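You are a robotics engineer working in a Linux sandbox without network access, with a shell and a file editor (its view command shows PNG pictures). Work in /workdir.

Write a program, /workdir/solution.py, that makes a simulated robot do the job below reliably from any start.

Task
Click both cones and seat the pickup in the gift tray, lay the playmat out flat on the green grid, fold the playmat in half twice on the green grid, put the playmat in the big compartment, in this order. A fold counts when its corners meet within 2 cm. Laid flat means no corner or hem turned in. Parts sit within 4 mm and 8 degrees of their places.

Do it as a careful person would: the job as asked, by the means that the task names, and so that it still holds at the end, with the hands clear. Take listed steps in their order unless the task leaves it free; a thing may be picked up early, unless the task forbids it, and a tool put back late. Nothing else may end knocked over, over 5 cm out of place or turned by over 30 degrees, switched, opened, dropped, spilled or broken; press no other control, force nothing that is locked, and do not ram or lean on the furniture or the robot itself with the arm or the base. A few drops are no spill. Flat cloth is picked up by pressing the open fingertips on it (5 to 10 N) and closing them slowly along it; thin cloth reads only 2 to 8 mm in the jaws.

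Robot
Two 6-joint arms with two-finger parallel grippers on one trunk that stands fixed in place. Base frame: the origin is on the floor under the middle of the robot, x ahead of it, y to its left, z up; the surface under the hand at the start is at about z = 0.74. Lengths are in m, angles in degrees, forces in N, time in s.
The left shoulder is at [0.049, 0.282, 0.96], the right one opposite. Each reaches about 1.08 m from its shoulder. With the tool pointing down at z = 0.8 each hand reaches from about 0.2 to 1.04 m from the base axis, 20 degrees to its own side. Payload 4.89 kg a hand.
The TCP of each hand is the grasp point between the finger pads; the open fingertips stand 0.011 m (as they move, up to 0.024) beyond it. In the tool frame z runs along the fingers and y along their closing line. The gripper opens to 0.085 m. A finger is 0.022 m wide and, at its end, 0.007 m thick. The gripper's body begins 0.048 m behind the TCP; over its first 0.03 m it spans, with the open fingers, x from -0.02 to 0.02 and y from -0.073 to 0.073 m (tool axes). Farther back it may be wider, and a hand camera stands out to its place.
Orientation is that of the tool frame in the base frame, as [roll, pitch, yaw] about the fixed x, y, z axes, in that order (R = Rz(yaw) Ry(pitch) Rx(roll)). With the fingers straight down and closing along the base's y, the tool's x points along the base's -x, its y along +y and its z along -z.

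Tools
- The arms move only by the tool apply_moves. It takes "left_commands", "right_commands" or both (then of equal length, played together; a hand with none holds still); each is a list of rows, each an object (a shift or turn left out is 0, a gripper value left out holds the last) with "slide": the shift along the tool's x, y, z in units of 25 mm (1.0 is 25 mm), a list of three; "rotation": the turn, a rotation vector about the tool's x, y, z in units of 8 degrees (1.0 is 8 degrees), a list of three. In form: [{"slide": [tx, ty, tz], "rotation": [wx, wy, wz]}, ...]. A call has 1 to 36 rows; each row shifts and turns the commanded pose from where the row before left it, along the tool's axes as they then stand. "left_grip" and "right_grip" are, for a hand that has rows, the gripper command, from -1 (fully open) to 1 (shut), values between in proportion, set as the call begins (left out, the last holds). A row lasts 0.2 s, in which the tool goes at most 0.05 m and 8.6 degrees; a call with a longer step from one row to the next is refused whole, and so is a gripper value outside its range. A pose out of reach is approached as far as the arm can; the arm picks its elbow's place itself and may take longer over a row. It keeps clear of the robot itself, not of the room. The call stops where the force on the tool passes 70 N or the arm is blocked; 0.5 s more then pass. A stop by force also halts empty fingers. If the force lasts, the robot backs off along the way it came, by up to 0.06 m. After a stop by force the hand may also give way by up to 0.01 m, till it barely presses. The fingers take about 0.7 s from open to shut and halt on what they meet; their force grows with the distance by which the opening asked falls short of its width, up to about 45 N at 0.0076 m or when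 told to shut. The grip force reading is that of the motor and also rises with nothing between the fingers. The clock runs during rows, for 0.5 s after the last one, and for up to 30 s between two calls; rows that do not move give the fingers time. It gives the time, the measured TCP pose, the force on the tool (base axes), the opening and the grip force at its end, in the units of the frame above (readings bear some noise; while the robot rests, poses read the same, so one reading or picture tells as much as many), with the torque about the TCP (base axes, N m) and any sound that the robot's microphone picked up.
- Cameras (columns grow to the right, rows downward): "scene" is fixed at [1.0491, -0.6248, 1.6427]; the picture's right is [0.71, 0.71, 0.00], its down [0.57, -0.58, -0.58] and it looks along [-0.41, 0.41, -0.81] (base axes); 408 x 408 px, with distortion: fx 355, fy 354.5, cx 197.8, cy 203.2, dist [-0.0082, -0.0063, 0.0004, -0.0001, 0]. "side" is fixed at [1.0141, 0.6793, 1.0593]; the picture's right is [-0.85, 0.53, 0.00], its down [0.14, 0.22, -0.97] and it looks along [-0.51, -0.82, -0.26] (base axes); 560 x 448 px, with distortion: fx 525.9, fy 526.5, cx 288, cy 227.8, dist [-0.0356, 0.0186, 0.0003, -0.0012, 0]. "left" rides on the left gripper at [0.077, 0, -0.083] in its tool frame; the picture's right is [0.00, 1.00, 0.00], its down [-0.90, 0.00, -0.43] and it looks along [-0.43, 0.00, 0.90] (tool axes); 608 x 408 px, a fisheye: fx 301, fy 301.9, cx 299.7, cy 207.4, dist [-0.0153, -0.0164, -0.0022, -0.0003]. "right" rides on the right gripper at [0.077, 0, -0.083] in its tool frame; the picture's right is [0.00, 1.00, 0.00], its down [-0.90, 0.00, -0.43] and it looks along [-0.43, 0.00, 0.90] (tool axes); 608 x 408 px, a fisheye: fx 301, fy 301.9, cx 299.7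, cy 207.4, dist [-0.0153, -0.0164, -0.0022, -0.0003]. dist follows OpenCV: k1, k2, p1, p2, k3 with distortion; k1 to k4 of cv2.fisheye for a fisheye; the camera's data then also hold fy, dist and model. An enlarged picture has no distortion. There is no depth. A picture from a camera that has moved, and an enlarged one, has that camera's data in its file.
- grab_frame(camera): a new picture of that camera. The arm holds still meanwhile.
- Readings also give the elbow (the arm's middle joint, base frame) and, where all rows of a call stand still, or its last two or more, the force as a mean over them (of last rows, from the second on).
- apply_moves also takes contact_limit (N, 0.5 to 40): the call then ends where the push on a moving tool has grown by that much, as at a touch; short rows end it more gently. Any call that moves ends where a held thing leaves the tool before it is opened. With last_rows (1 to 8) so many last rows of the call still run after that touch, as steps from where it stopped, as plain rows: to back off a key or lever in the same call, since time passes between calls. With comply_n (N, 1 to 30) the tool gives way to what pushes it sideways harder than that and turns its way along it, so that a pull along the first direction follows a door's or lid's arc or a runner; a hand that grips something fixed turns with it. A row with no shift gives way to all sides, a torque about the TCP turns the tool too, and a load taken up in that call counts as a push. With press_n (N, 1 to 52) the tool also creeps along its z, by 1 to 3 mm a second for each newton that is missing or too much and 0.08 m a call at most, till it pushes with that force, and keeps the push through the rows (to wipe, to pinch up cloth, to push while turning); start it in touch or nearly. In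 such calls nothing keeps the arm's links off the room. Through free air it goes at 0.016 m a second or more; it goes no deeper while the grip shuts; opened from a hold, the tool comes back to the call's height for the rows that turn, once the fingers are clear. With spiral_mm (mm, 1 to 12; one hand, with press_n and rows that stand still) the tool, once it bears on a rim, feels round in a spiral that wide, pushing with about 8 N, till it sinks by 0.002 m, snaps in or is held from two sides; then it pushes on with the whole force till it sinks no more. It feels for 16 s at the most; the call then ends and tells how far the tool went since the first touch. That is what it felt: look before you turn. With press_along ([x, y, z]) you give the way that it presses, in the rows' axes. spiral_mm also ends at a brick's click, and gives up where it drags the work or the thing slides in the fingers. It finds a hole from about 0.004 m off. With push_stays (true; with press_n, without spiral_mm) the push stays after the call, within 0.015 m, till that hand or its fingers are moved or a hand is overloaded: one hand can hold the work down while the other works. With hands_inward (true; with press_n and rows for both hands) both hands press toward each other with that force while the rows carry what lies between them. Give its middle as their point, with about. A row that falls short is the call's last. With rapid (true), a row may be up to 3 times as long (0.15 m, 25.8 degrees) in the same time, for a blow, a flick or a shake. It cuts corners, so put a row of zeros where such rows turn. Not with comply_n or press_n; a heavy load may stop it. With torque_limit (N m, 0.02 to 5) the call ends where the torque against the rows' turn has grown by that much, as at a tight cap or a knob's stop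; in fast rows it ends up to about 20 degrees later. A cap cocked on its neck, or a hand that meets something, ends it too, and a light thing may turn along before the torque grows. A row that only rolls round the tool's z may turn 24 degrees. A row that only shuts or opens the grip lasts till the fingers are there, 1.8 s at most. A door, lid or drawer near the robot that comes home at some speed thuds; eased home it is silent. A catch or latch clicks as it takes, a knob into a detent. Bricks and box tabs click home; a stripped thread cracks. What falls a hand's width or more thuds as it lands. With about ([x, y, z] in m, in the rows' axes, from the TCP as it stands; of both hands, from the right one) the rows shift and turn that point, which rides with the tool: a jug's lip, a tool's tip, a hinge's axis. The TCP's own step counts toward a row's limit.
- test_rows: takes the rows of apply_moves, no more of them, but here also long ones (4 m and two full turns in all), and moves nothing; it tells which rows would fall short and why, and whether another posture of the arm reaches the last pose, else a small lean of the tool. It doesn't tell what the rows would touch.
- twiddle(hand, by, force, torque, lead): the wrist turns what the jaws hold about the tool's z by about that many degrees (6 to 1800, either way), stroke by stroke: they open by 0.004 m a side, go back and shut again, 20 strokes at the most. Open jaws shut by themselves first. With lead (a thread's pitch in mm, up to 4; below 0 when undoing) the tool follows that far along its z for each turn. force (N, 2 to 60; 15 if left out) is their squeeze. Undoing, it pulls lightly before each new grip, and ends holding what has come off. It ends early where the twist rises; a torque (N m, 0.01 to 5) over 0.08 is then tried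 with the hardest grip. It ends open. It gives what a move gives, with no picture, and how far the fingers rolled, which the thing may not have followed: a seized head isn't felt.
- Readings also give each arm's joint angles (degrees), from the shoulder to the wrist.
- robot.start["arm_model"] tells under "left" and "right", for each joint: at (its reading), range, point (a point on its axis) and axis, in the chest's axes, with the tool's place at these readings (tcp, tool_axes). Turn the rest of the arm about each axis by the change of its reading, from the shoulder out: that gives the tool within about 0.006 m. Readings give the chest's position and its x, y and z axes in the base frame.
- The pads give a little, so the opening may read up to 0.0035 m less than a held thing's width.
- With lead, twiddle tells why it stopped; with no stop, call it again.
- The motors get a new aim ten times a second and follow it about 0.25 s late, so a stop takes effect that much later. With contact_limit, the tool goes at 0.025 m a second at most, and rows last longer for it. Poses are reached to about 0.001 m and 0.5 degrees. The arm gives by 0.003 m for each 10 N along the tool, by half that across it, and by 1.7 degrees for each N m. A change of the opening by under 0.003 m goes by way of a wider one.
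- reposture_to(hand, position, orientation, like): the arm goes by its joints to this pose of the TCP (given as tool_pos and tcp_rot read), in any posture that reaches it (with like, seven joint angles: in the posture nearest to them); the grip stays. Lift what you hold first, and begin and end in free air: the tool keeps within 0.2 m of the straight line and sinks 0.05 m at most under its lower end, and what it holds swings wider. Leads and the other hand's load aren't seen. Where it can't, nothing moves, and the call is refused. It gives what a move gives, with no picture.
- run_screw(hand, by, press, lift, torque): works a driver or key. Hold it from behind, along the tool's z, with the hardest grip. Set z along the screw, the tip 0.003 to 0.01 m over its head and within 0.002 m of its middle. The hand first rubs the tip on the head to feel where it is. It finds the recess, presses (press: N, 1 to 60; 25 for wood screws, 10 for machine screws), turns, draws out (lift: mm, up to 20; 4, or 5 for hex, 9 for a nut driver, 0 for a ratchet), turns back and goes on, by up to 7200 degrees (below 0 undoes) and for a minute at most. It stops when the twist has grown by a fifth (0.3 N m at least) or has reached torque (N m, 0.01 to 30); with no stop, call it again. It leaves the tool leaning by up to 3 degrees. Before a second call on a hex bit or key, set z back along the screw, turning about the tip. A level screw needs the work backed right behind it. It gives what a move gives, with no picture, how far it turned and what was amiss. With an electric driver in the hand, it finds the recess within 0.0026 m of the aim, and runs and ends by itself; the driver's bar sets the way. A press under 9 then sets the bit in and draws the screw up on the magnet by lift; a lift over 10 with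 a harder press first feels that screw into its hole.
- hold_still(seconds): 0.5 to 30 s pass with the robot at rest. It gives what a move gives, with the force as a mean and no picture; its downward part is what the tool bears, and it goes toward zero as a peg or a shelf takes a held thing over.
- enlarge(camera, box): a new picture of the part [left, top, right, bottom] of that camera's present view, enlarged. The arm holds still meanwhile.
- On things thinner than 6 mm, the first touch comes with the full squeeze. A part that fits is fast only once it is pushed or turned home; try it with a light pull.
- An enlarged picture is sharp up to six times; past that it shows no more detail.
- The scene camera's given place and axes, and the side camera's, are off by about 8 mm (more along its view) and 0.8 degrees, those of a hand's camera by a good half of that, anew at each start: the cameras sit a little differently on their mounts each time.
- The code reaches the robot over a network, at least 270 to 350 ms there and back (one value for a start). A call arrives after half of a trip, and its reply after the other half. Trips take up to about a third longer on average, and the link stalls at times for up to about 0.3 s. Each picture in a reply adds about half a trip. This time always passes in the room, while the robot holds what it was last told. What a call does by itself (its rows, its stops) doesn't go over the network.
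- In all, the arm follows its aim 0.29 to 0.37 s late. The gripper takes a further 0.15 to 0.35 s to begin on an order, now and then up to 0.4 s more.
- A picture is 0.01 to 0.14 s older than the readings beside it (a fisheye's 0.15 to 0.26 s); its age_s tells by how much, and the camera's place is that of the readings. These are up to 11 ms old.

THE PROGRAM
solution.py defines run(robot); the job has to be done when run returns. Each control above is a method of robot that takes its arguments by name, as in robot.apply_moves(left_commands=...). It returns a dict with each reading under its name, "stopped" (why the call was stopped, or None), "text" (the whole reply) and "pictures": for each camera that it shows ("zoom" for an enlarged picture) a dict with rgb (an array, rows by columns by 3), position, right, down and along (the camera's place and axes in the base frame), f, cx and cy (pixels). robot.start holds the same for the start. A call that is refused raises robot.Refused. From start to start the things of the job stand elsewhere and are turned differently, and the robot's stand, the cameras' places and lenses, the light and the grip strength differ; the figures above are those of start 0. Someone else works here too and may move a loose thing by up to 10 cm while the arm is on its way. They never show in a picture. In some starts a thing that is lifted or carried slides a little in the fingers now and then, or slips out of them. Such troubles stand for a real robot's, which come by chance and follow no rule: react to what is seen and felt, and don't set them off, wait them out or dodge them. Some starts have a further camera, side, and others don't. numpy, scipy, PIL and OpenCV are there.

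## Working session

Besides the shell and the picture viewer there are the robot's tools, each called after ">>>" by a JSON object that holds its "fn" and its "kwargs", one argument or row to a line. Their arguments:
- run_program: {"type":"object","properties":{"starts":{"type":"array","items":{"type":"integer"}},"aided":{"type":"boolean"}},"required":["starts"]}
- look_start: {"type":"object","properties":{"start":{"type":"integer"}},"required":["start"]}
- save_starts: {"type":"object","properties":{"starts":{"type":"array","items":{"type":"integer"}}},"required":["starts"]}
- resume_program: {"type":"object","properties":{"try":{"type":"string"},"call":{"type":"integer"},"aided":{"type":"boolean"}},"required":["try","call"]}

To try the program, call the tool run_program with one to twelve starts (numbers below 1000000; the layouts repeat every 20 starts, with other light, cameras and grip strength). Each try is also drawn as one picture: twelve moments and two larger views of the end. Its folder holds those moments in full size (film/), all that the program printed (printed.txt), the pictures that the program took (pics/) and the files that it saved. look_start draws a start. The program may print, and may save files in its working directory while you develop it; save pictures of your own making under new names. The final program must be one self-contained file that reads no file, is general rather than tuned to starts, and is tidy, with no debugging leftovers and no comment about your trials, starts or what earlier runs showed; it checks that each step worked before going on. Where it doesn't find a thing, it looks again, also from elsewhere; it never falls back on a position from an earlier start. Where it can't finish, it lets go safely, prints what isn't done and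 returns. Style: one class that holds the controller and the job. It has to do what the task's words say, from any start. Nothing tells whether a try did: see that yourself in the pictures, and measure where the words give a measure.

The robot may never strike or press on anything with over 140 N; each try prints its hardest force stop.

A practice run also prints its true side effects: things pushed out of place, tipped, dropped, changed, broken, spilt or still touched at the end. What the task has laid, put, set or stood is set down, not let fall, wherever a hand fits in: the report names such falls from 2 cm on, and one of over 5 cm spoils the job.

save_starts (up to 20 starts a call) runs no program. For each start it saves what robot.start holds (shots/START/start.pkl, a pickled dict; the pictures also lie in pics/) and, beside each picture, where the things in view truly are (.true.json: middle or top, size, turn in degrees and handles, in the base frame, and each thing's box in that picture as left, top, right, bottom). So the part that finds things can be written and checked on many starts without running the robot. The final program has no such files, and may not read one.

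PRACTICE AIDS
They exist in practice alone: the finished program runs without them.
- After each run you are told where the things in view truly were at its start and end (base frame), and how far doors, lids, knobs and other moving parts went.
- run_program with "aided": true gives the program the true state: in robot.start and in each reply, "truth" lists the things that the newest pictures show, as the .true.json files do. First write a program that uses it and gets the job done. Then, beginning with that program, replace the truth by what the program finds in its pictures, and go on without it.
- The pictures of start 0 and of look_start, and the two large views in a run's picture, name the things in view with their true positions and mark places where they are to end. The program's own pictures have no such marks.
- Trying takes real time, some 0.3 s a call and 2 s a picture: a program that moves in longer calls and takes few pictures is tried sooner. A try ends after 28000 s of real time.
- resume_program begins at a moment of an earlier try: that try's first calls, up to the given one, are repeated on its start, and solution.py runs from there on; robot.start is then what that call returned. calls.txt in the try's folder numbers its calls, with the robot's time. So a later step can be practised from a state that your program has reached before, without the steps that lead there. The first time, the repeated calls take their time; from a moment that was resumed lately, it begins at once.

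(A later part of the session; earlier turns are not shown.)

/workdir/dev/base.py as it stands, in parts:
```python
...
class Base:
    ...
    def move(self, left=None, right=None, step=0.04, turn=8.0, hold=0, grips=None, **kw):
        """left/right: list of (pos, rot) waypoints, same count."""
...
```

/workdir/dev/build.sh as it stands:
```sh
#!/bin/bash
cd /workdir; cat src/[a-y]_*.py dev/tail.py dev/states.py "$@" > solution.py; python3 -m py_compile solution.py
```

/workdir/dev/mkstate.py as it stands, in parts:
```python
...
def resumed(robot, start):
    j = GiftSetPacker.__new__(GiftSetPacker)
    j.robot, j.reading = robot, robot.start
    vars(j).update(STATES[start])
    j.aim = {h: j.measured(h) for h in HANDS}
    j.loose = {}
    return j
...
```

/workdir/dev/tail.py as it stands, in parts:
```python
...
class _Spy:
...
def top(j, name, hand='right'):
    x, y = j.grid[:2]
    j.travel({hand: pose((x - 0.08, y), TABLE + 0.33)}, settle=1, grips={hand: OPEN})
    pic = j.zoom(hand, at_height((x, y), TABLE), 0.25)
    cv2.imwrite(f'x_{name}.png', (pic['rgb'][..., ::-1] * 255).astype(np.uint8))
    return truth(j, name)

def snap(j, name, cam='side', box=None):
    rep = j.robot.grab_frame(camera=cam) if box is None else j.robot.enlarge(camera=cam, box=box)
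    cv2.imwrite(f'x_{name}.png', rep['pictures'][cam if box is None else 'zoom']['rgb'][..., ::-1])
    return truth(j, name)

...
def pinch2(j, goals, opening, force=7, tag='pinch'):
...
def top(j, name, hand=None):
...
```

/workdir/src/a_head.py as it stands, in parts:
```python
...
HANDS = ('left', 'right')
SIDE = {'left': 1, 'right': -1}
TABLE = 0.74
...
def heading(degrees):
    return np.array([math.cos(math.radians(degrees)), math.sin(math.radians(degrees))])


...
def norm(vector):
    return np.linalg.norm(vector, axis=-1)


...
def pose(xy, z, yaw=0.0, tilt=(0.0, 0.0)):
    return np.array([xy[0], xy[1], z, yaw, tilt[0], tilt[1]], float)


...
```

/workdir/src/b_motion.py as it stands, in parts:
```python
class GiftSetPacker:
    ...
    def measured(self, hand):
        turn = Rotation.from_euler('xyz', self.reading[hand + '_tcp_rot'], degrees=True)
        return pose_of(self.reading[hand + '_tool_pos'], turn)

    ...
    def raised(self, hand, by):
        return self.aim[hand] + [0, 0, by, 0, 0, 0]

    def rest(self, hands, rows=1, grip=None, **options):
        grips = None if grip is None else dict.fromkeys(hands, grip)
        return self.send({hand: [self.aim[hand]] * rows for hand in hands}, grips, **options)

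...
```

```bash
cd /workdir; cat src/c_survey.py; cat src/d_parts.py
```

```text
    # ---------------------------------------------------------------- survey

    def find_grid(self, pics):
        """Middle and turn of the green grid, from its colour."""
        points = lattice(np.array([0.7, 0, 0]), (1.0, 1.6), 0.004)
        green = np.any([sample(pic, colour(pic, 'teal'), at_height(points, TABLE)) > 0.5 for pic in pics], 0)
        found = patches(grown(shrunk(green, 2), 2), 6, 2000)
        if not found:
            return None
        middle, size, yaw = cv2.minAreaRect(points[found[0]].astype(np.float32))
        if abs(wrap(yaw, 180)) > 45:
            size, yaw = size[::-1], yaw + 90
        return np.array([*middle, wrap(yaw, 180)]) if np.abs(size - GRID).max() < 0.04 else None

    def grid_marks(self, pic):
        """Points on the grid's inner lines, as rows of: pixel, the grid axis across the line, the line's offset."""
        step = 0.0005
        points = at_height(lattice(self.grid, GRID, step), TABLE)
        green = shrunk(sample(pic, colour(pic, 'teal'), points) > 0.5, 6)
        light = np.log(sample(pic, pic['rgb'].sum(-1), points) + 0.05)
        marks = []
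        for axis, cells in enumerate(GRID_CELLS):
            flip = (lambda a: a.swapaxes(0, axis))
            ridge, usable, where = -ndimage.gaussian_filter(flip(light), (2, 5), order=(2, 0)), flip(green), flip(points)
            for line, j in itertools.product(range(1, cells), range(30, ridge.shape[1] - 30, 24)):
                first = round((len(ridge) - 1) * line / cells) - 36
                profile = ridge[first:first + 73, j]
                i = int(np.argmax(profile))
                if usable[first:first + 73, j].all() and 0 < i < 72 and profile[i] > 5 * np.median(np.abs(profile)):
                    a, b, c = profile[i - 1:i + 2]
                    p, q = where[first + i, j], where[first + i + 1, j]
                    marks.append([*project(pic, p + (q - p) * (a - c) / (a - 2 * b + c) / 2), axis,
                                  (line / cells - 0.5) * GRID[axis]])
        return np.array(marks).reshape(-1, 4)

    def calibrate(self, pics):
        """Finds both cameras' true mounts and the grid's place, such that all views agree on the grid's lines."""
        marks = [self.grid_marks(pic) for pic in pics]

        def misfit(x):
            errors = [x[:12] / np.tile([0.004] * 3 + [0.008] * 3, 2) * 0.3]
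            for pic, m in zip(pics, marks):
                view = self.mounted(pic, x[6 * HANDS.index(pic['hand']):][:6])
                local = turned(on_plane(view, m[:, :2]) - x[12:14], -x[14] * 100)
                errors.append((np.where(m[:, 2] == 0, local[:, 0], local[:, 1]) - m[:, 3]) * 1000)
            return np.concatenate(errors)

        fit = least_squares(misfit, np.r_[np.zeros(12), self.grid / [1, 1, 100]], loss='soft_l1', f_scale=0.3, x_scale=0.01)
        self.mount = {'left': fit.x[:6], 'right': fit.x[6:12]}
        self.grid = fit.x[12:] * [1, 1, 100]
        self.log('calib', [len(m) for m in marks], np.median(np.abs(fit.fun)).round(3), (fit.x[:12] * 1000).round(1), self.grid.round(4))
        good = [pic['hand'] for pic, m in zip(pics, marks) if len(m) > 40]
        return np.median(np.abs(fit.fun)) < 0.5 and all(good.count(hand) >= 3 for hand in HANDS)

    def sweep(self, stops):
        """Pictures from both hands at each stop (x, the left hand's y, the right hand's y, z, the left hand's yaw)."""
        pics = []
        for x, left, right, z, yaw in stops:
            goals = {'left': pose((x, left), z, yaw), 'right': pose((x, right), z, -yaw)}
            for hand, goal in goals.items():
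                while self.slack(hand, goal) < 0.01:
                    goal[:2] += 0.02 * (self.base[hand][:2] - goal[:2])
            self.travel(goals, settle=1, grips=dict.fromkeys(HANDS, OPEN))
            pics += [self.look(hand) for hand in HANDS]
        return pics

    def survey(self):
        """Finds the grid, calibrates the cameras on it, and finds the gift tray and the parts."""
        pics = self.set_up_cameras()
        for stop in [(0.52, 0.25, -0.25, TABLE + 0.36, 0), (0.65, 0.2, -0.2, TABLE + 0.36, 0), None]:
            self.grid = self.find_grid(pics)
            if self.grid is not None:
                break
            require(stop, 'the green grid was not found')
            pics += self.sweep([stop])
        x, y = self.grid[:2]
        for stops in ([(x, y + 0.17, y - 0.17, TABLE + 0.22, -75), (x - 0.12, y + 0.28, y - 0.24, TABLE + 0.33, 0),
                       (x + 0.02, y + 0.2, y - 0.2, TABLE + 0.22, 40)],
                      [(x - 0.05, y + 0.36, y + 0.02, TABLE + 0.25, -30), (x - 0.05, y - 0.02, y - 0.36, TABLE + 0.25, -30)]):
            pics += self.sweep(stops)
            calibrated = self.calibrate(pics)
            if calibrated:
                break
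        require(calibrated, 'the hand cameras could not be calibrated on the grid')
        return [self.mounted(pic, self.mount[pic['hand']]) for pic in pics]

    def search(self, find):
        """Looks over the table from more and more places till find(pictures) gives something."""
        x, y = self.grid[:2]
        pics = []
        for stop in [(x - 0.08, y + 0.22, y - 0.22, TABLE + 0.33, 0), (x - 0.1, y + 0.45, y - 0.45, TABLE + 0.3, 0),
                     (x + 0.08, y + 0.2, y - 0.2, TABLE + 0.25, 0), (x, y + 0.3, y - 0.3, TABLE + 0.25, -70)]:
            pics += self.sweep([stop])
            found = find(pics)
            if found is not None:
                return found
        return None

    def spot_tray(self, pics):
        """Middle and turn of the gift tray from its blue outline; its -y end is the one with the white insert."""
        fits = []
        for pic in pics:
            for body in patches(colour(pic, 'blue') & ~pic['hidden'], 1, 1500)[:2]:
                mask = ndimage.binary_propagation(body, np.ones((3, 3)), (body | colour(pic, 'bluish')) & ~shrunk(pic['hidden'], 1))
                middle, size, yaw = cv2.minAreaRect(on_plane(pic, outline(mask), TABLE + 0.02).astype(np.float32))
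                if min(size) < 0.18 or max(size) > 0.45:
                    continue
                for start in (yaw, yaw + 90):
                    place, turn, misfit = fit_outline(pic, [(mask, TRAY_BOX)], at_height(middle, TABLE), spin(start), (0, 1, 5), 0.001)
                    frame = np.array([*place[:2], yaw_of(turn)])
                    ends = [sample(pic, mask, at_height(lattice(np.r_[self.in_tray((0, y), frame), frame[2]], (0.2, 0.04), 0.005), INSERT_TOP)).mean()
                            for y in (INSERT_Y, -INSERT_Y)]
                    if abs(ends[0] - ends[1]) > 0.4:
                        fits.append((misfit, frame + [0, 0, 180 * (ends[0] > ends[1])]))
        misfit, frame = min(fits, key=lambda fit: fit[0], default=(1, None))
        return frame if misfit < 0.005 else None

    def in_tray(self, local, frame=None):
        frame = self.tray if frame is None else frame
        return frame[:2] + turned(local, frame[2])

    def fit_insert(self, pic, frame):
        """Refines the tray's frame on the seams and the inner edge of the white insert; None if they don't show."""
        step, inner = 0.00025, INSERT_Y + INSERT_DEPTH / 2
        across = np.arange(-0.006, 0.006, step)
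        probes = [((side * POCKET[0] / 2, INSERT_Y + y), 0) for side in (-1, 1) for y in (-0.028, -0.025, -0.022, 0.022, 0.026, 0.03, 0.034)]
        probes += [((x, inner), 1) for x in np.arange(-0.1, 0.101, 0.01)]
        hits = []
        for local, axis in probes:
            line = local + across[:, None] * np.eye(2)[axis]
            strip = line[:, None] + np.linspace(-0.001, 0.001, 5)[:, None] * np.eye(2)[1 - axis]
            red = np.log(sample(pic, pic['rgb'][..., 0], at_height(self.in_tray(strip, frame), INSERT_TOP)).mean(1) + 0.05)
            signal = ndimage.gaussian_filter1d(red, 2, order=2 - axis, mode='nearest') * (-1 if axis else 1)
            i = int(np.argmax(signal))
            if 3 < i < len(line) - 4 and red[:4].min() > math.log(0.3) and signal[i] > (0.04 if axis else 0.004) and (axis or red[-4:].min() > math.log(0.3)):
                hits.append((self.in_tray(line[i], frame), axis, local[axis]))
        axes = [axis for _, axis, _ in hits]
        if axes.count(0) < 4 or axes.count(1) < 6:
            return None

        def misfit(x):
            return [(turned(point - x[:2], -x[2])[axis] - offset) * 1000 for point, axis, offset in hits]

        fit = least_squares(misfit, frame, loss='cauchy', f_scale=0.3, x_scale=[0.001, 0.001, 0.3])
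        agree = np.abs(fit.fun) < 0.6
        self.log('insert', fit.x.round(4), axes.count(0), axes.count(1), agree.mean().round(2))
        return fit.x if all(agree[np.array(axes) == axis].sum() >= 4 for axis in (0, 1)) and agree.mean() > 0.6 else None

    def part_masks(self, pic, kind, scale):
        """Patches of a picture that may be a cone or the pickup, as lists of masks; scale is in pixels a metre."""
        if kind == 'cone':
            lime = grown(colour(pic, 'lime') & (pic['hsv'][..., 1] > 0.3), 0.004 * scale)
            masks = patches(colour(pic, 'orange'), 0.012 * scale, 8e-5 * scale ** 2)
            return [[m] for m in masks if (m & lime).sum() < 0.5 * m.sum() and np.median(pic['hsv'][m][:, 0]) > 12]
        blue, yellow = colour(pic, 'blue'), colour(pic, 'yellow')
        roofs = patches(shrunk(yellow, 1) & grown(blue, 0.012 * scale), 0.002 * scale, 5e-5 * scale ** 2)
        bodies = patches(blue | yellow, 0.004 * scale, 5e-4 * scale ** 2)
        return [[body, grown(roof, 2) & yellow] for roof in roofs for body in bodies if (body & roof).any()]

    def fit_part(self, pic, kind, masks, level=TABLE, free_height=False):
        """Place, turn and misfit of a cone or the pickup that stands upright at about this level."""
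        middle, size, yaw = cv2.minAreaRect(on_plane(pic, outline(masks[0]), level + 0.012).astype(np.float32))
        if max(size) > 0.12:
            return at_height(middle, level), spin(0), 1.0
        free = (0, 1, 2) if free_height else (0, 1)
        if kind == 'cone':
            return fit_outline(pic, [(masks[0], CONE)], at_height(middle, level), spin(0), free)
        yaw += 90 * (size[0] < size[1])
        return min((fit_outline(pic, list(zip(masks, (PICKUP, ROOF))), at_height(middle, level), spin(start), free + (5,))
                    for start in (yaw, yaw + 180)), key=lambda fit: fit[2])

    def spot_parts(self, pics, kind):
        """Upright cones or pickups on the table, best seen first, as (x, y, yaw)."""
        sightings = []
        for pic in pics:
            scale = pic['focus'][0] / (pic['position'][2] - TABLE) * 0.7
            for masks in self.part_masks(pic, kind, scale):
                place, turn, misfit = self.fit_part(pic, kind, masks)
                slant = norm(place[:2] - pic['position'][:2]) / (pic['position'][2] - TABLE)
                if misfit < 0.003 and slant < 1.3 and -0.25 < place[0] - self.grid[0] < 0.4:
                    sightings.append((misfit + 0.001 * slant, np.array([*place[:2], yaw_of(turn)])))
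        found = []
        for score, frame in sorted(sightings, key=lambda s: s[0]):
            if all(norm(frame[:2] - other[:2]) > 0.024 for other in found):
                found.append(frame)
                self.log('spot', kind, frame.round(3), round(score, 4))
        return found

    # ------------------------------------------------------- cones and pickup

    def hover(self, hand, xy, yaw=0.0, z=TABLE + 0.12, grip=OPEN):
        self.travel({hand: pose(xy, z, yaw)}, settle=2, grips={hand: grip})

    def reaches(self, hand, xy):
        return self.slack(hand, pose(xy, TABLE + 0.16)) > 0.004

    def free_grid(self, pics):
        """Points on the grid and how far each is from whatever stands on it, or from its edge."""
        step = 0.004
        points = lattice(self.grid, GRID + 4 * step, step)
        bare = np.any([sample(pic, colour(pic, 'teal'), at_height(points, TABLE)) > 0.5 for pic in pics], 0)
        bare = ndimage.binary_closing(bare) & (outside(self.grid, GRID, points) < 0)
        return points, ndimage.distance_transform_edt(bare) * step

    def see_part(self, hand, kind, near, levels=(TABLE, TABLE + TOY_TRAY_FLOOR)):
        """Place and turn of the upright part closest to near, and the enlarged picture; None if there is none."""
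        pic = self.zoom(hand, at_height(near, levels[0] + 0.01), 0.06)
        scale = pic['focus'][0] / (pic['position'][2] - levels[0])
        found = []
        for masks in self.part_masks(pic, kind, scale)[:3]:
            place, turn, misfit = self.fit_part(pic, kind, masks, levels[0], free_height=True)
            level = min(levels, key=lambda z: abs(z + 0.0005 - place[2]))
            self.log('see', kind, place.round(4), round(yaw_of(turn), 1), round(misfit, 5))
            if misfit < 0.0008 and abs(level - place[2]) < 0.004:
                found.append(self.fit_part(pic, kind, masks, level)[:2])
        return (*min(found, key=lambda fit: norm(fit[0][:2] - near[:2])), pic) if found else None

    def cone_yaw(self, pic, place):
        """The turn of the hand that keeps its fingers best clear of what stands round a cone."""
        hue, saturation, value = np.moveaxis(pic['hsv'], -1, 0)
        taken = ~colour(pic, 'teal') & ((saturation > 0.3) | (value < 0.55 * np.percentile(value, 90)))
        taken &= ~grown(silhouette(pic, place + CONE), 8) & ~pic['hidden']

        def cost(yaw):
            fingers = [lattice(np.r_[place[:2] + turned((0, y), yaw), yaw], (0.034, 0.03), 0.002) for y in (-0.03, 0.03)]
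            return sample(pic, taken, at_height(np.vstack(fingers), place[2] + 0.02)).mean() + abs(yaw) / 2000

        return min(range(-90, 91, 15), key=cost)

    def pickup_yaws(self, hand, place, turn):
        """The hand's turn for taking the pickup, and the pickup's turn in the pocket: bonnet to the tray's -x if the wrist allows."""
        options = []
        for flip, reverse in itertools.product((0, 180), (180, 0)):
            take, put = wrap(yaw_of(turn) + flip), wrap(self.tray[2] + reverse + flip)
            fits = self.can_turn(hand, pose(place, 0, take)) and self.can_turn(hand, pose(self.slot(0), 0, put))
            options.append((not fits, reverse == 0, abs(take) + abs(put), take, self.tray[2] + reverse))
        return min(options)[3:]

    def grasp(self, hand, kind, near):
        """Takes the part that stands near a point; gives its place and turn in the tool frame, or None."""
        yaw = 0
        for _ in range(4):
            self.hover(hand, near, yaw)
            seen = self.see_part(hand, kind, near)
            if seen is None or not self.reaches(hand, seen[0]):
                return None
            place, turn, pic = seen
            wanted = self.cone_yaw(pic, place) if kind == 'cone' else self.pickup_yaws(hand, place, turn)[0]
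            if norm(place[:2] - near[:2]) < 0.012 and abs(wanted - yaw) < 35:
                break
            near, yaw = place, wanted
        width, opening = (0.014, 0.04) if kind == 'cone' else (0.029, 0.05)
        goal = pose(place, place[2] + 0.013 + tip_length(width), wanted)
        self.go(hand, goal + [0, 0, 0.035, 0, 0, 0], grip=opening, speed=0.15, settle=2)
        self.go(hand, goal, contact_limit=5, settle=1)
        if not self.reading['stopped']:
            self.rest([hand], grip=0)
        self.say('grasp', hand)
        now = self.measured(hand)
        if abs(self.width(hand) - width) > 0.004:
            self.let_go(hand, opening)
            return None
        back = attitude(now).inv()
        self.go(hand, self.raised(hand, 0.05), speed=0.12, settle=1)
        return self.see_held(hand, kind, (back.apply(place - now[:3]), back * (turn if kind == 'pickup' else spin(wanted)), self.width(hand)))

    def let_go(self, hand, opening):
        self.rest([hand], grip=opening)
        self.go(hand, self.raised(hand, 0.07), speed=0.15)

    def see_held(self, hand, kind, held):
        """How the part now sits in the jaws (place and turn in the tool frame, opening); None if it is gone."""
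        if self.width(hand) < 0.005:
            return None
        now = self.measured(hand)
        tool = attitude(now)
        place, turn = now[:3] + tool.apply(held[0]), tool * held[1]
        if kind == 'cone':
            place += turn.apply([0, 0, (self.width(hand) - held[2]) / CONE_TAPER])
        pic = self.zoom(hand, place + [0, 0, 0.012], 0.03 if kind == 'cone' else 0.045)
        if kind == 'cone':
            shapes = [(colour(pic, 'shaded orange'), CONE)]
        else:
            shapes = [(colour(pic, 'blue') | colour(pic, 'yellow'), PICKUP), (colour(pic, 'yellow'), ROOF)]
        for margin in (50, 14):
            near = grown(silhouette(pic, place + turn.apply(shapes[0][1])), margin) & ~shrunk(pic['hidden'], 3)
            cut = [(grown(shrunk(mask & near, 2), 2), model) for mask, model in shapes]
            if min(mask.sum() for mask, _ in cut) < 300:
                return None
            place, turn, misfit = fit_outline(pic, cut, place, turn, (0, 1, 4), 0.0002)
        new = tool.inv().apply(place - now[:3]), tool.inv() * turn, self.width(hand)
        self.log('held', held[0].round(4), new[0].round(4), (held[1].inv() * new[1]).as_rotvec(degrees=True).round(1), round(misfit, 5))
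        return new

    def holding_at(self, held, xy, z, yaw):
        """The hand pose that brings the held part to this place and turn; a lean of a few degrees is left as it is."""
        goal = pose_of(np.zeros(3), spin(yaw) * held[1].inv())
        if norm(goal[4:]) < 3:
            goal[4:] = 0
        goal[:3] = at_height(xy, z) - attitude(goal).apply(held[0])
        return goal

    def held_yaw(self, hand, held):
        return yaw_of(attitude(self.aim[hand]) * held[1])

    def slot(self, x):
        return self.in_tray((x, INSERT_Y))

    def see_insert(self, hand):
        """Renews the tray's frame from close by; if the tray has been moved, finds it anew and says False."""
        frame = self.fit_insert(self.zoom(hand, at_height(self.slot(0), INSERT_TOP), 0.12), self.tray)
        if frame is not None:
            self.tray = frame
            return True
        back = self.aim[hand][:2] + 0.15 * (self.base[hand][:2] - self.aim[hand][:2])
        self.travel({hand: pose(back, TABLE + 0.27, self.aim[hand][3])}, settle=1)
        frame = self.spot_tray([self.look(hand)])
        if frame is not None:
            self.tray = frame
        return False

    def line_up(self, hand, kind, held, x, yaw, height):
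        """Brings the held part to this height over its slot, by sight of both; gives how it is held, or None."""
        for _ in range(4):
            self.travel({hand: self.holding_at(held, self.slot(x), INSERT_TOP + 0.045, yaw())}, TABLE + 0.125, settle=2)
            before = self.slot(x)
            if self.width(hand) < 0.005:
                return None
            if self.see_insert(hand) and norm(self.slot(x) - before) < 0.015:
                break
        else:
            require(False, 'the insert of the gift tray could not be made out')
        self.go(hand, self.holding_at(held, self.slot(x), INSERT_TOP + height + 0.008, yaw()), speed=0.1, settle=2)
        held = self.see_held(hand, kind, held)
        if held is not None:
            self.home_in(hand, self.holding_at(held, self.slot(x), INSERT_TOP + height, yaw()))
        return held

    def sunk(self, hand, held):
        """How far the held part's foot is below the top of the insert."""
        now = self.measured(hand)
        return INSERT_TOP - now[2] - attitude(now).apply(held[0])[2]

    def click_cone(self, hand, held, x):
        """Pushes the held cone onto its peg; tells whether it clicked."""
        yaw = float(np.clip(self.held_yaw(hand, held), -20, 20))
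        for _ in range(3):
            held = self.line_up(hand, 'cone', held, x, lambda: yaw, PEG_HEIGHT + 0.003)
            if held is None:
                return False
            self.feel_down(hand, PEG_HEIGHT + 0.007, force=6, speed=0.012)
            self.say('touch %.4f' % self.sunk(hand, held), hand)
            if not self.heard('snap') and self.sunk(hand, held) < -0.005:
                self.rest([hand], 3, press_n=12, spiral_mm=4)
                self.say('spiral %.4f' % self.sunk(hand, held), hand)
            for force in (16, 28):
                if not self.heard('snap') and self.sunk(hand, held) > -0.007:
                    self.rest([hand], 3, press_n=force)
                    self.say('press %.4f' % self.sunk(hand, held), hand)
            if self.heard('snap') or self.sunk(hand, held) > -0.001:
                self.let_go(hand, 0.04)
                return True
            self.go(hand, self.raised(hand, 0.03), speed=0.06)
        self.set_down(hand, held, self.free_spot())
        return False

    def seat_pickup(self, hand, held):
        """Lowers the held pickup into its pocket; tells whether it went in."""
        reverse = min((180, 0), key=lambda r: (not self.can_turn(hand, self.holding_at(held, self.slot(0), 0, self.tray[2] + r)), -r))
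        for _ in range(3):
            held = self.line_up(hand, 'pickup', held, 0, lambda: self.tray[2] + reverse, 0.003)
            if held is None:
                return False
            self.feel_down(hand, POCKET_DEPTH + 0.006, force=3, speed=0.012)
            self.say('touch %.4f' % self.sunk(hand, held), hand)
            if self.sunk(hand, held) > POCKET_DEPTH / 2:
                self.let_go(hand, 0.045)
                return True
            self.go(hand, self.raised(hand, 0.03), speed=0.06)
        self.set_down(hand, held, self.free_spot())
        return False

    def is_seated(self, hand, kind, x):
        """Looks whether a part sits in its slot."""
        level = INSERT_TOP - (POCKET_DEPTH if kind == 'pickup' else 0)
        self.hover(hand, self.slot(x), self.aim[hand][3], TABLE + 0.15)
        self.see_insert(hand)
        seen = self.see_part(hand, kind, self.slot(x), (level,))
        if seen is None:
            return False
        askew = abs(wrap(yaw_of(seen[1]) - self.tray[2], 180)) if kind == 'pickup' else 0
        self.log('seated', kind, (seen[0][:2] - self.slot(x)).round(4), round(askew, 1))
        return norm(seen[0][:2] - self.slot(x)) < 0.0035 and askew < 6

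    def free_spot(self):
        """A bare place on the grid that both hands reach."""
        points, room = self.room
        points, room = points[::4, ::4].reshape(-1, 2), room[::4, ::4].ravel()
        room = np.minimum(room, outside(self.tray, TRAY, points))
        usable = [k for k in np.argsort(-room) if all(self.reaches(hand, points[k] + [0.02, 0]) for hand in HANDS)]
        require(usable and room[usable[0]] > 0.04, 'there is no free place to set a part down')
        return points[usable[0]]

    def set_down(self, hand, held, xy):
        """Stands the held part on the table."""
        self.travel({hand: self.holding_at(held, xy, TABLE + 0.015, self.held_yaw(hand, held) - self.aim[hand][3])}, TABLE + 0.125, settle=1)
        self.feel_down(hand, 0.025)
        self.let_go(hand, 0.05)

    def next_part(self, kind):
        """Where the next loose part of this kind stands; looks round for it if that isn't known."""
        def loose(pics):
            self.room = self.free_grid(pics)
            return [p for p in self.spot_parts(pics, kind) if outside(self.tray, TRAY, p) > 0] or None

        if not self.loose[kind]:
            self.loose[kind] = self.search(loose)
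        require(self.loose[kind], f'the {kind} was not found')
        return self.loose[kind].pop(0)

    def pack_part(self, kind, x):
        """Gets a cone or the pickup into the slot at x along the insert."""
        for _ in range(8):
            near = self.next_part(kind)
            able = [hand for hand in HANDS[::-1] if self.reaches(hand, near)]
            require(able, f'the {kind} is out of reach')
            hand = max(able, key=lambda h: min(self.slack(h, pose(p, TABLE + 0.16)) for p in (near, self.slot(x))))
            held = self.grasp(hand, kind, near)
            if held is None:
                self.loose[kind] = []
            elif not self.reaches(hand, self.slot(x)):
                spot = self.free_spot()
                self.set_down(hand, held, spot)
                self.loose[kind].insert(0, spot)
            elif (self.click_cone(hand, held, x) if kind == 'cone' else self.seat_pickup(hand, held)) and self.is_seated(hand, kind, x):
                return
            else:
                self.loose[kind] = []
        require(False, f'the {kind} could not be put in its place')

    def pack_parts(self):
        pics = self.survey()
        self.room = self.free_grid(pics)
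        self.tray = self.spot_tray(pics)
        if self.tray is None:
            self.tray = self.search(self.spot_tray)
        require(self.tray is not None, 'the gift tray was not found')
        self.loose = {kind: self.spot_parts(pics, kind) for kind in ('cone', 'pickup')}
        for kind, x in (('cone', -PEG_X), ('cone', PEG_X), ('pickup', 0)):
            self.pack_part(kind, x)
```

```bash
cd /workdir; ls runs; ls runs/024_start0; cat runs/024_start0/printed.txt; cat dev/e15.py dev/e16.py dev/e18.py; cat dev/mkstate.py; head -c 1500 dev/states.py; cat dev/off.py dev/mont.py
```

```text
002_start0
003_start0
004_start0
005_start0
006_start0
008_start0
008_start7
009_start0
009_start12
009_start19
009_start9
010_start0
011_start0
012_start0
013_start0
014_start0
015_start0
016_start0
017_start0
018_start0
019_start0
020_start0
021_start0
022_start0
023_start0
024_start0
calls.txt
film
film.png
p001.pkl
p002.pkl
pics
printed.txt
solution.py
x_f0.png
x_f1.png
x_f2.png
x_f3.png
x_f4.png
224.1 pinch pressed left [0.7709, 0.038, 0.7635, -45.4, -0.0, 0.0] F [-1.1, 1.8, 9.7] w 0.0406 gf 0.4 []
224.1 pinch pressed right [0.7704, -0.2175, 0.7638, 89.7999, -0.0997, 0.1003] F [-1.4, -0.8, 10.5] w 0.0404 gf 2.5 []
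230.1 pinch shut left [0.7708, 0.0372, 0.7655, -45.4005, -0.354, -0.0682] F [0.3, -2.1, 6.3] w 0.0024 gf 7.4 []
230.1 pinch shut right [0.7703, -0.2171, 0.7655, 89.7002, -0.101, -0.1995] F [-1.6, 0.9, 7.6] w 0.0022 gf 44.7 []
233.4 call 5 pic 0 f0 {'top_z': 0.879, 'own_corners': [[0.633, 0.027, 0.865], [0.455, 0.02, 0.75], [0.461, -0.263, 0.744], [0.623, -0.219, 0.858]], 'lies_open': 0.59}
237.3 call 7 pic 0 f1 {'top_z': 0.765, 'own_corners': [[0.468, 0.015, 0.747], [0.446, 0.02, 0.741], [0.458, -0.264, 0.741], [0.473, -0.223, 0.744]], 'lies_open': 0.47}
239.8 call 9 pic 0 f2 {'top_z': 0.768, 'own_corners': [[0.492, 0.028, 0.752], [0.449, 0.021, 0.747], [0.457, -0.264, 0.741], [0.474, -0.225, 0.744]], 'lies_open': 0.47}
241.7 call 11 pic 0 f3 {'top_z': 0.761, 'own_corners': [[0.492, 0.031, 0.745], [0.449, 0.021, 0.747], [0.457, -0.264, 0.741], [0.474, -0.225, 0.744]], 'lies_open': 0.47}
247.2 call 14 pic 2 f4 {'top_z': 0.761, 'own_corners': [[0.492, 0.031, 0.745], [0.449, 0.021, 0.747], [0.457, -0.264, 0.741], [0.474, -0.225, 0.744]], 'lies_open': 0.47}
def run(robot):
    j = resumed(_Spy(robot), 0)
    h = 'left'
    at, yaw = j.aim[h][:2], j.aim[h][3]
    x, y = j.grid[:2]
    j.go(h, pose(at, TABLE + 0.1, yaw), pose(at + 0.12 * heading(-100), TABLE + 0.15, yaw), pose((x + 0.15, y + 0.04), TABLE + 0.17, yaw - 20),
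         pose((x + 0.06, y - 0.02), TABLE + 0.16, yaw - 50), pose((x - 0.05, y - 0.03), TABLE + 0.11, yaw - 75), pose((x - 0.15, y - 0.03), TABLE + 0.045, yaw - 80), speed=0.15)
    j.let_go(h, 0.06)
    top(j, 'a6')
def run(robot):
    j = resumed(_Spy(robot), 0)
    x, y = j.grid[:2]
    A = np.array([0.69, 0.071]); D = np.array([0.76, -0.079])
    pinch2(j, {'left': (*(A + 0.019 * heading(-120)), -30), 'right': (*(D + 0.019 * heading(172)), 82)}, 0.04)
    for h in HANDS: snap(j, 'c0' + h, h, [200, 150, 400, 350])
    def both(px, half, z, **kw):
        return {h: [pose((a, y + SIDE[h] * half), b, -45 * SIDE[h]) for a, b in zip(px, z)] for h in HANDS}
    j.move(both([x + 0.03, x - 0.15], 0.105, [TABLE + 0.25, TABLE + 0.40]), speed=0.2, settle=2)
    for h in HANDS: j.say('up', h)
    j.move(both([x - 0.15], 0.2, [TABLE + 0.40]), contact_limit=3)
    for h in HANDS: j.say('stretch', h)
    snap(j, 'c1', 'side')
    half = (j.aim['left'][1] - j.aim['right'][1]) / 2 - 0.002
    j.move(both([x - 0.26, x - 0.26, x - 0.12, x + 0.05, x + 0.16], half, [TABLE + 0.40, TABLE + 0.33, TABLE + 0.23, TABLE + 0.1, TABLE + 0.03]), speed=0.15)
    snap(j, 'c2', 'side')
    j.rest(HANDS, grip=0.04)
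    j.move({h: [j.raised(h, 0.08)] for h in HANDS})
    top(j, 'c3', 'left')
def run(robot):
    j = resumed(_Spy(robot), 0)
    B = np.array([0.441, 0.05]); u = heading(135)
    def shot(n):
        j.go('left', pose(B, TABLE + 0.1, 45), settle=1, grip=0.06)
        pic = j.zoom('left', at_height(B, TABLE), 0.04)
        cv2.imwrite(f'x_k{n}.png', (pic['rgb'][..., ::-1] * 255).astype(np.uint8)); truth(j, n)
    j.travel({'left': pose(B - 0.035 * u, TABLE + 0.0295, 45)}, grips={'left': 0.004}, settle=1)
    j.go('left', pose(B + 0.02 * u, TABLE + 0.0285, 45), speed=0.04)
    snap(j, 'k0', 'side', [330, 240, 420, 330])
    shot(1)
    j.move({'left': [pose(B - 0.035 * u, TABLE + 0.05, 45), pose(B - 0.035 * u, TABLE + 0.027, 45)], 'right': j.route('right', pose(B - 0.16 * u, TABLE + 0.027, 45))[1:]}, grips={'left': 0.004, 'right': 0.004}, settle=1)
    j.rest(['right'], 3, press_n=12, push_stays=True)
    j.rest(['left'], 3, press_n=3)
    j.go('left', j.aim['left'] + [*(0.04 * u), 0, 0, 0, 0], speed=0.03, press_n=3)
    snap(j, 'k2', 'side', [330, 240, 420, 330])
    j.go('left', j.aim['left'] + [*(0.02 * u), 0, 0, 0, 0], speed=0.03, press_n=3)
    shot(3)
# usage: mkstate.py  -> writes dev/states.py with the small state of given runs (keyed by start)
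import sys,pickle,base64,json,glob
exec(open('dev/off.py').read())
out={}
for run in sys.argv[1:]:
    st=pickle.load(open(f'runs/{run}/state.pkl','rb'))
    s={k:st[k] for k in ('mount','gain','base','grid','tray')}
    if 'camera' in st: s['camera']=st['camera']
    else:
        s['camera']={}
        for h in HANDS:
            pic=st['first'][h]; p=st['start_pose'][h]; back=attitude(p).inv()
            s['camera'][h]={'given_position': back.apply(pic['given_position'] - p[:3]),'given_axes': back.as_matrix() @ pic['given_axes'], 'size': np.array(pic['rgb'].shape[1::-1]), **{key: pic[key] for key in ('focus', 'centre', 'dist')}}
    for k in ('mat_tray','room'):
        if k in st and k!='room': s[k]=st[k]
    out[int(run.split('start')[1])]=s
open('dev/states.py','w').write('import base64 as _b64\nSTATES=_pk.loads(_b64.b64decode(%r))\n'%base64.b64encode(pickle.dumps(out)).decode()+'''
def resumed(robot, start):
    j = GiftSetPacker.__new__(GiftSetPacker)
    j.robot, j.reading = robot, robot.start
    vars(j).update(STATES[start])
    j.aim = {h: j.measured(h) for h in HANDS}
    j.loose = {}
    return j
''')
import base64 as _b64
STATES=_pk.loads(_b64.b64decode('gASVvRAAAAAAAAB9lChLAH2UKIwFbW91bnSUfZQojARsZWZ0lIwWbnVtcHkuX2NvcmUubXVsdGlhcnJheZSMDF9yZWNvbnN0cnVjdJSTlIwFbnVtcHmUjAduZGFycmF5lJOUSwCFlEMBYpSHlFKUKEsBSwaFlGgIjAVkdHlwZZSTlIwCZjiUiYiHlFKUKEsDjAE8lE5OTkr/////Sv////9LAHSUYolDMLk6XUUIgGQ/wVwwVzIyZL8YW5UibxhrP2zNedaSh3A/VRskTG1HdT8QM6hzZnRrv5R0lGKMBXJpZ2h0lGgHaApLAIWUaAyHlFKUKEsBSwaFlGgUiUMw74d74wHSVz+SrDvjV+gVv5nq7kg8DHM//euAm5KPY7/lWxiRR4+Av23Fh7gpzEc/lHSUYnWMBGdhaW6UfZQoaARoB2gKSwCFlGgMh5RSlChLAUsDhZRoEYwCZjSUiYiHlFKUKEsDaBVOTk5K/////0r/////SwB0lGKJQwyWfG4/b9V8PwAAgD+UdJRiaBloB2gKSwCFlGgMh5RSlChLAUsDhZRoKIlDDBBTez8AAIA/B7Z7P5R0lGJ1jARiYXNllH2UKGgEaAdoCksAhZRoDIeUUpQoSwFLA4WUaBSJQxjarPpcbcWuPx3J5T+k39o/mnecoiO57j+UdJRiaBloB2gKSwCFlGgMh5RSlChLAUsDhZRoFIlDGNqs+lxtxa4/pSxDHOvi2r+ad5yiI7nuP5R0lGJ1jARncmlklGgHaApLAIWUaAyHlFKUKEsBSwOFlGgUiUMYCUIEOEcz4z+8a3VP5+S2vwSWhbexP08/lHSUYowEdHJheZRoB2gKSwCFlGgMh5RSlChLAUsDhZRoFIlDGBKExAY6T+Q/QweTYS8P3b+zw2QwifBoQJR0lGKMBmNhbWVyYZR9lCiMBGxlZnSUfZQojA5naXZlbl9wb3NpdGlvbpRoB2gKSwCFlGgMh5RSlChLAUsDhZRoEYwCZjiUiYiHlFKUKEsDaBVOTk5K/////0r/////SwB0lGKJQxiq3TyAGJyzP1ZVrODkczG/gS9MpgpGtb+UdJRijApnaXZlbl9heGVzlGgHaApLAIWUaAyHlFKUKEsBSwNLA4aUaFmJQ0gvLd3jwSdVv3WgAcSP4ey/z3nr6jWP279Extcn/v/vP03nQGkJ9VC/vO5BVaEsS78DFlcT69c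zP5i0C9I4j9u/pS1W55Dh7D+UdJRijARzaXpllGgHaApLAIWUaAyHlFKUKEsBSwKFlGgRjAJpOJSJiIeUUpQoSwNoFU5OTkr/////Sv////9LAHSUYolDEGACAAAAAAAAmAEAAAAAAACUdJRijAVmb2N1c5RoB2gKSwCFlGgMh5RSlChLAUsChZRoFIlDEAAAAAAA0HJAZmZmZmbeckCUdJRijAZjZW50cmWUaAdoCimport sys,json,pickle,time,glob
sys.path.insert(0,'dev'); from mont import mont
exec(''.join(open(f).read() for f in sorted(glob.glob('src/[a-y]_*.py'))))
np.set_printoptions(suppress=True, linewidth=200)
GiftSetPacker.log=lambda s,*a: print(*a)
GiftSetPacker.say=lambda s,*a: None
def load(run,n):
    d=pickle.load(open(f'runs/{run}/p{n:03d}.pkl','rb'))
    j=GiftSetPacker.__new__(GiftSetPacker); vars(j).update(d['state']); j.reading=d['reading']
    return j,j.develop(d['hand'],d['raw'])
def bgr(p): return (p['rgb'][...,::-1]*255).astype(np.uint8).copy()
def edge(im,m,c): im[m&~shrunk(m,1)]=c
import sys,cv2,numpy as np
def mont(files,cols,out,scale=1.0):
    ims=[cv2.imread(f) if isinstance(f,str) else f for f in files]
    ims=[cv2.resize(i,None,fx=scale,fy=scale,interpolation=cv2.INTER_AREA if scale<1 else cv2.INTER_CUBIC) for i in ims]
    h=max(i.shape[0] for i in ims); w=max(i.shape[1] for i in ims)
    rows=(len(ims)+cols-1)//cols
    M=np.zeros((rows*h,cols*w,3),np.uint8)
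    for k,i in enumerate(ims):
        M[(k//cols)*h:(k//cols)*h+i.shape[0],(k%cols)*w:(k%cols)*w+i.shape[1]]=i
    cv2.imwrite(out,M)
if __name__=='__main__':
    mont(sys.argv[4:],int(sys.argv[2]),sys.argv[1],float(sys.argv[3]))
```

```bash
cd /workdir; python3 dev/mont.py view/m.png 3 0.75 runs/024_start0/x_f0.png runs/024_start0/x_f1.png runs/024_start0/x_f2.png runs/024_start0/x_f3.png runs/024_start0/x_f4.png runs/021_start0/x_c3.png
```

```text
(no output)
```

View /workdir/view/m.png

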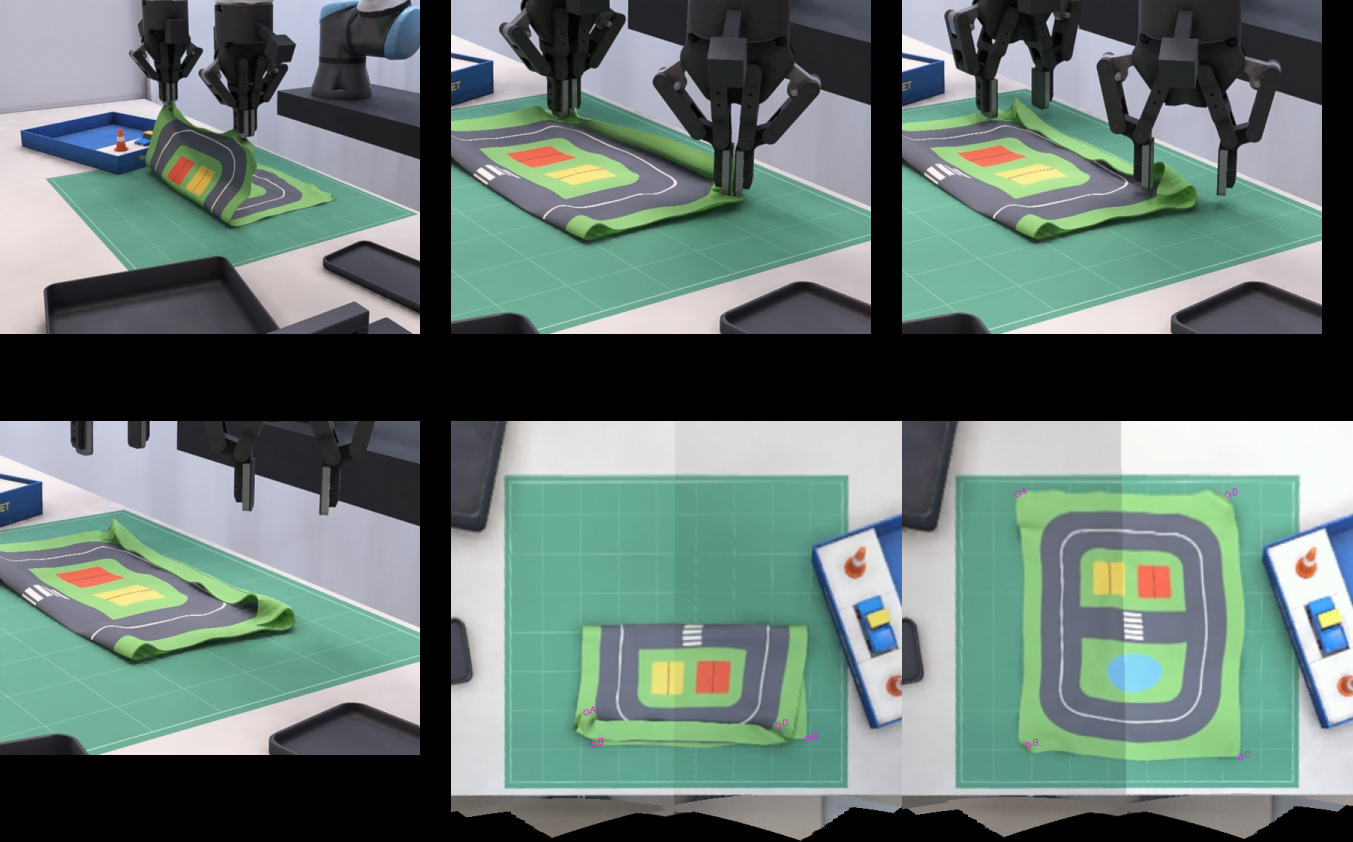

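```bash
cd /workdir; cat > dev/e20.py <<'EOF'
def pair(centre, way, half, z, yaws):
    """left is at +half along heading(way+90)"""
    return {h: pose(np.asarray(centre) + SIDE[h] * half * heading(way + 90), TABLE + z, yaws[h] + way) for h in HANDS}

def run(robot):
    j = resumed(_Spy(robot), 0)
    x, y = j.grid[:2]
    L = np.array([0.607, 0.057 - 0.018]); R = np.array([0.607, -0.243 + 0.018])
    pinch2(j, {'left': (*L, 90), 'right': (*R, 90)}, 0.045)
    half = norm(j.aim['left'][:2] - j.aim['right'][:2]) / 2
    c = (L + R) / 2
    yaws = {'left': 90, 'right': 90}
    def go(*ps, **kw):
        ok = j.move({h: [p[h] for p in ps] for h in HANDS}, **kw)
        print('ok', ok, j.reading['stopped'], j.measured('left').round(3), j.measured('right').round(3))
    go(pair(c, 0, half, 0.21, yaws), speed=0.12)
    snap(j, 'g0', 'side', [130, 100, 430, 400])
    u = heading(-90)
    c = np.array([x - 0.02, y])
    go(pair(c - 0.065 * u, -45, half, 0.21, yaws), pair(c - 0.13 * u, -90, half, 0.21, yaws), speed=0.12)
    snap(j, 'g1', 'side', [130, 100, 430, 400])
    go(*[pair(c + s * u, -90, half, z, yaws) for s, z in [(-0.10, 0.18), (-0.03, 0.13)]], speed=0.1)
    snap(j, 'g2', 'side', [130, 100, 430, 400])
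    go(*[pair(c + s * u, -90, half, z, yaws) for s, z in [(0.05, 0.06), (0.09, 0.033)]], speed=0.1)
    snap(j, 'g3', 'side', [180, 170, 400, 390])
    j.rest(HANDS, grip=0.04)
    j.move({h: [j.raised(h, 0.08)] for h in HANDS})
    snap(j, 'g4', 'side', [180, 170, 400, 390])
    top(j, 'g5')
EOF
dev/build.sh dev/e20.py
```

```text
(no output)
```

>>> {"fn": "resume_program", "kwargs": {
  "try": "021_start0",
  "call": 112,
  "aided": true
}}

```text
start 0: the program ran to its end; ended at 252 s after 17 calls; force stops 0; side effects: none; picture: runs/025_start0/film.png
truly, at the start (base frame, m): gift tray middle [0.636, -0.456, 0.76], turned -161.0 degrees; mini pickup middle [0.458, 0.245, 0.753], turned -110.0 degrees; traffic cone middle [0.635, -0.048, 0.76], turned 138.0 degrees; traffic cone middle [0.498, 0.142, 0.76], turned -6.0 degrees; playmat middle [0.842, 0.239, 0.76], its own corners [[0.79, 0.345, 0.745], [0.774, 0.167, 0.746], [0.895, 0.133, 0.778], [0.919, 0.321, 0.745]], 29% lying open; green grid top [0.6, -0.09, 0.74], turned 90.0 degrees; big compartment top [0.648, -0.492, 0.744], turned -161.0 degrees; toy tray middle [0.559, 0.29, 0.746], turned -81.0 degrees; mat tray middle [0.841, 0.243, 0.757], turned -101.0 degrees; red plug middle [0.545, 0.483, 0.746], turned 0.0 degrees; green plug middle [0.595, 0.508, 0.746], turned 0.0 degrees; yellow plug middle [0.445, 0.478, 0.746], turned 0.0 degrees; supply switch middle [0.74, 0.57, 0.815], turned to -12.0 degrees (shut -12.0, open 12.0); black plug middle [0.495, 0.525, 0.746], turned 0.0 degrees
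truly, at the end (base frame, m): gift tray middle [0.635, -0.456, 0.76], turned -160.0 degrees; mini pickup middle [0.599, -0.348, 0.775], turned -161.0 degrees; traffic cone middle [0.523, -0.375, 0.79], turned 138.0 degrees; traffic cone middle [0.67, -0.322, 0.79], turned -8.0 degrees; playmat middle [0.583, -0.109, 0.743], its own corners [[0.734, -0.025, 0.744], [0.722, -0.041, 0.752], [0.438, -0.024, 0.741], [0.456, -0.043, 0.744]], 50% lying open; green grid top [0.6, -0.09, 0.74], turned 90.0 degrees; big compartment top [0.648, -0.492, 0.744], turned -160.0 degrees; toy tray middle [0.559, 0.29, 0.746], turned -81.0 degrees
truly, parts that move: supply switch turns from -12 (shut) to 12 (open) degrees: -12 at the start, -12 to -12 on the way, -12 at the end
223.9 pinch pressed left [0.6088, 0.033, 0.7629, 89.7, -0.2, 0.001] F [-2.1, 1.4, 11.5] w 0.0458 gf 1.8 []
223.9 pinch pressed right [0.6081, -0.2218, 0.7632, 89.8002, -0.2003, -0.0993] F [-0.6, -2.2, 10.1] w 0.0456 gf 1.6 []
229.9 pinch shut left [0.6084, 0.0329, 0.7663, 89.6998, -0.099, 0.2005] F [-1.3, 0.1, 6.1] w 0.004 gf 16.3 []
229.9 pinch shut right [0.6077, -0.2212, 0.7714, 89.7997, 0.0986, -0.4003] F [0.3, 2.3, 7.2] w 0.003 gf 44.7 []
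ok True None [ 0.607  0.034  0.946 90.2   -0.2   -0.001] [ 0.609 -0.221  0.947 89.901  0.201  0.3  ]
232.4 call 5 pic 0 g0 {'top_z': 0.935, 'own_corners': [[0.596, 0.057, 0.761], [0.584, 0.041, 0.785], [0.599, -0.237, 0.762], [0.603, -0.228, 0.769]], 'lies_open': 0.07}
ok True None [ 0.706  0.042  0.946  0.3   -0.101  0.199] [ 0.453  0.041  0.948  0.2   -0.102  0.5  ]
236.8 call 7 pic 0 g1 {'top_z': 0.935, 'own_corners': [[0.729, 0.035, 0.76], [0.718, 0.053, 0.784], [0.438, 0.049, 0.761], [0.443, 0.045, 0.77]], 'lies_open': 0.08}
ok True None [ 0.708 -0.06   0.868 -0.1   -0.3    0.001] [ 0.454 -0.059  0.868 -0.1   -0.3    0.101]
240.1 call 9 pic 0 g2 {'top_z': 0.856, 'own_corners': [[0.733, 0.018, 0.742], [0.719, 0.014, 0.752], [0.443, 0.039, 0.741], [0.453, 0.003, 0.748]], 'lies_open': 0.29}
ok True None [ 0.708 -0.179  0.772 -0.1   -0.2   -0.1  ] [ 0.455 -0.179  0.772 -0.1   -0.1    0.1  ]
243.4 call 11 pic 0 g3 {'top_z': 0.761, 'own_corners': [[0.734, -0.025, 0.744], [0.722, -0.042, 0.752], [0.436, -0.028, 0.741], [0.455, -0.047, 0.743]], 'lies_open': 0.48}
247.1 call 14 pic 0 g4 {'top_z': 0.764, 'own_corners': [[0.734, -0.025, 0.744], [0.722, -0.041, 0.752], [0.438, -0.024, 0.741], [0.456, -0.043, 0.744]], 'lies_open': 0.5}
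250.8 call 17 pic 2 g5 {'top_z': 0.764, 'own_corners': [[0.734, -0.025, 0.744], [0.722, -0.041, 0.752], [0.438, -0.024, 0.741], [0.456, -0.043, 0.744]], 'lies_open': 0.5}
```

```bash
cd /workdir; python3 dev/mont.py view/m.png 3 0.8 runs/025_start0/x_g[0-5].png
```

```text
(no output)
```

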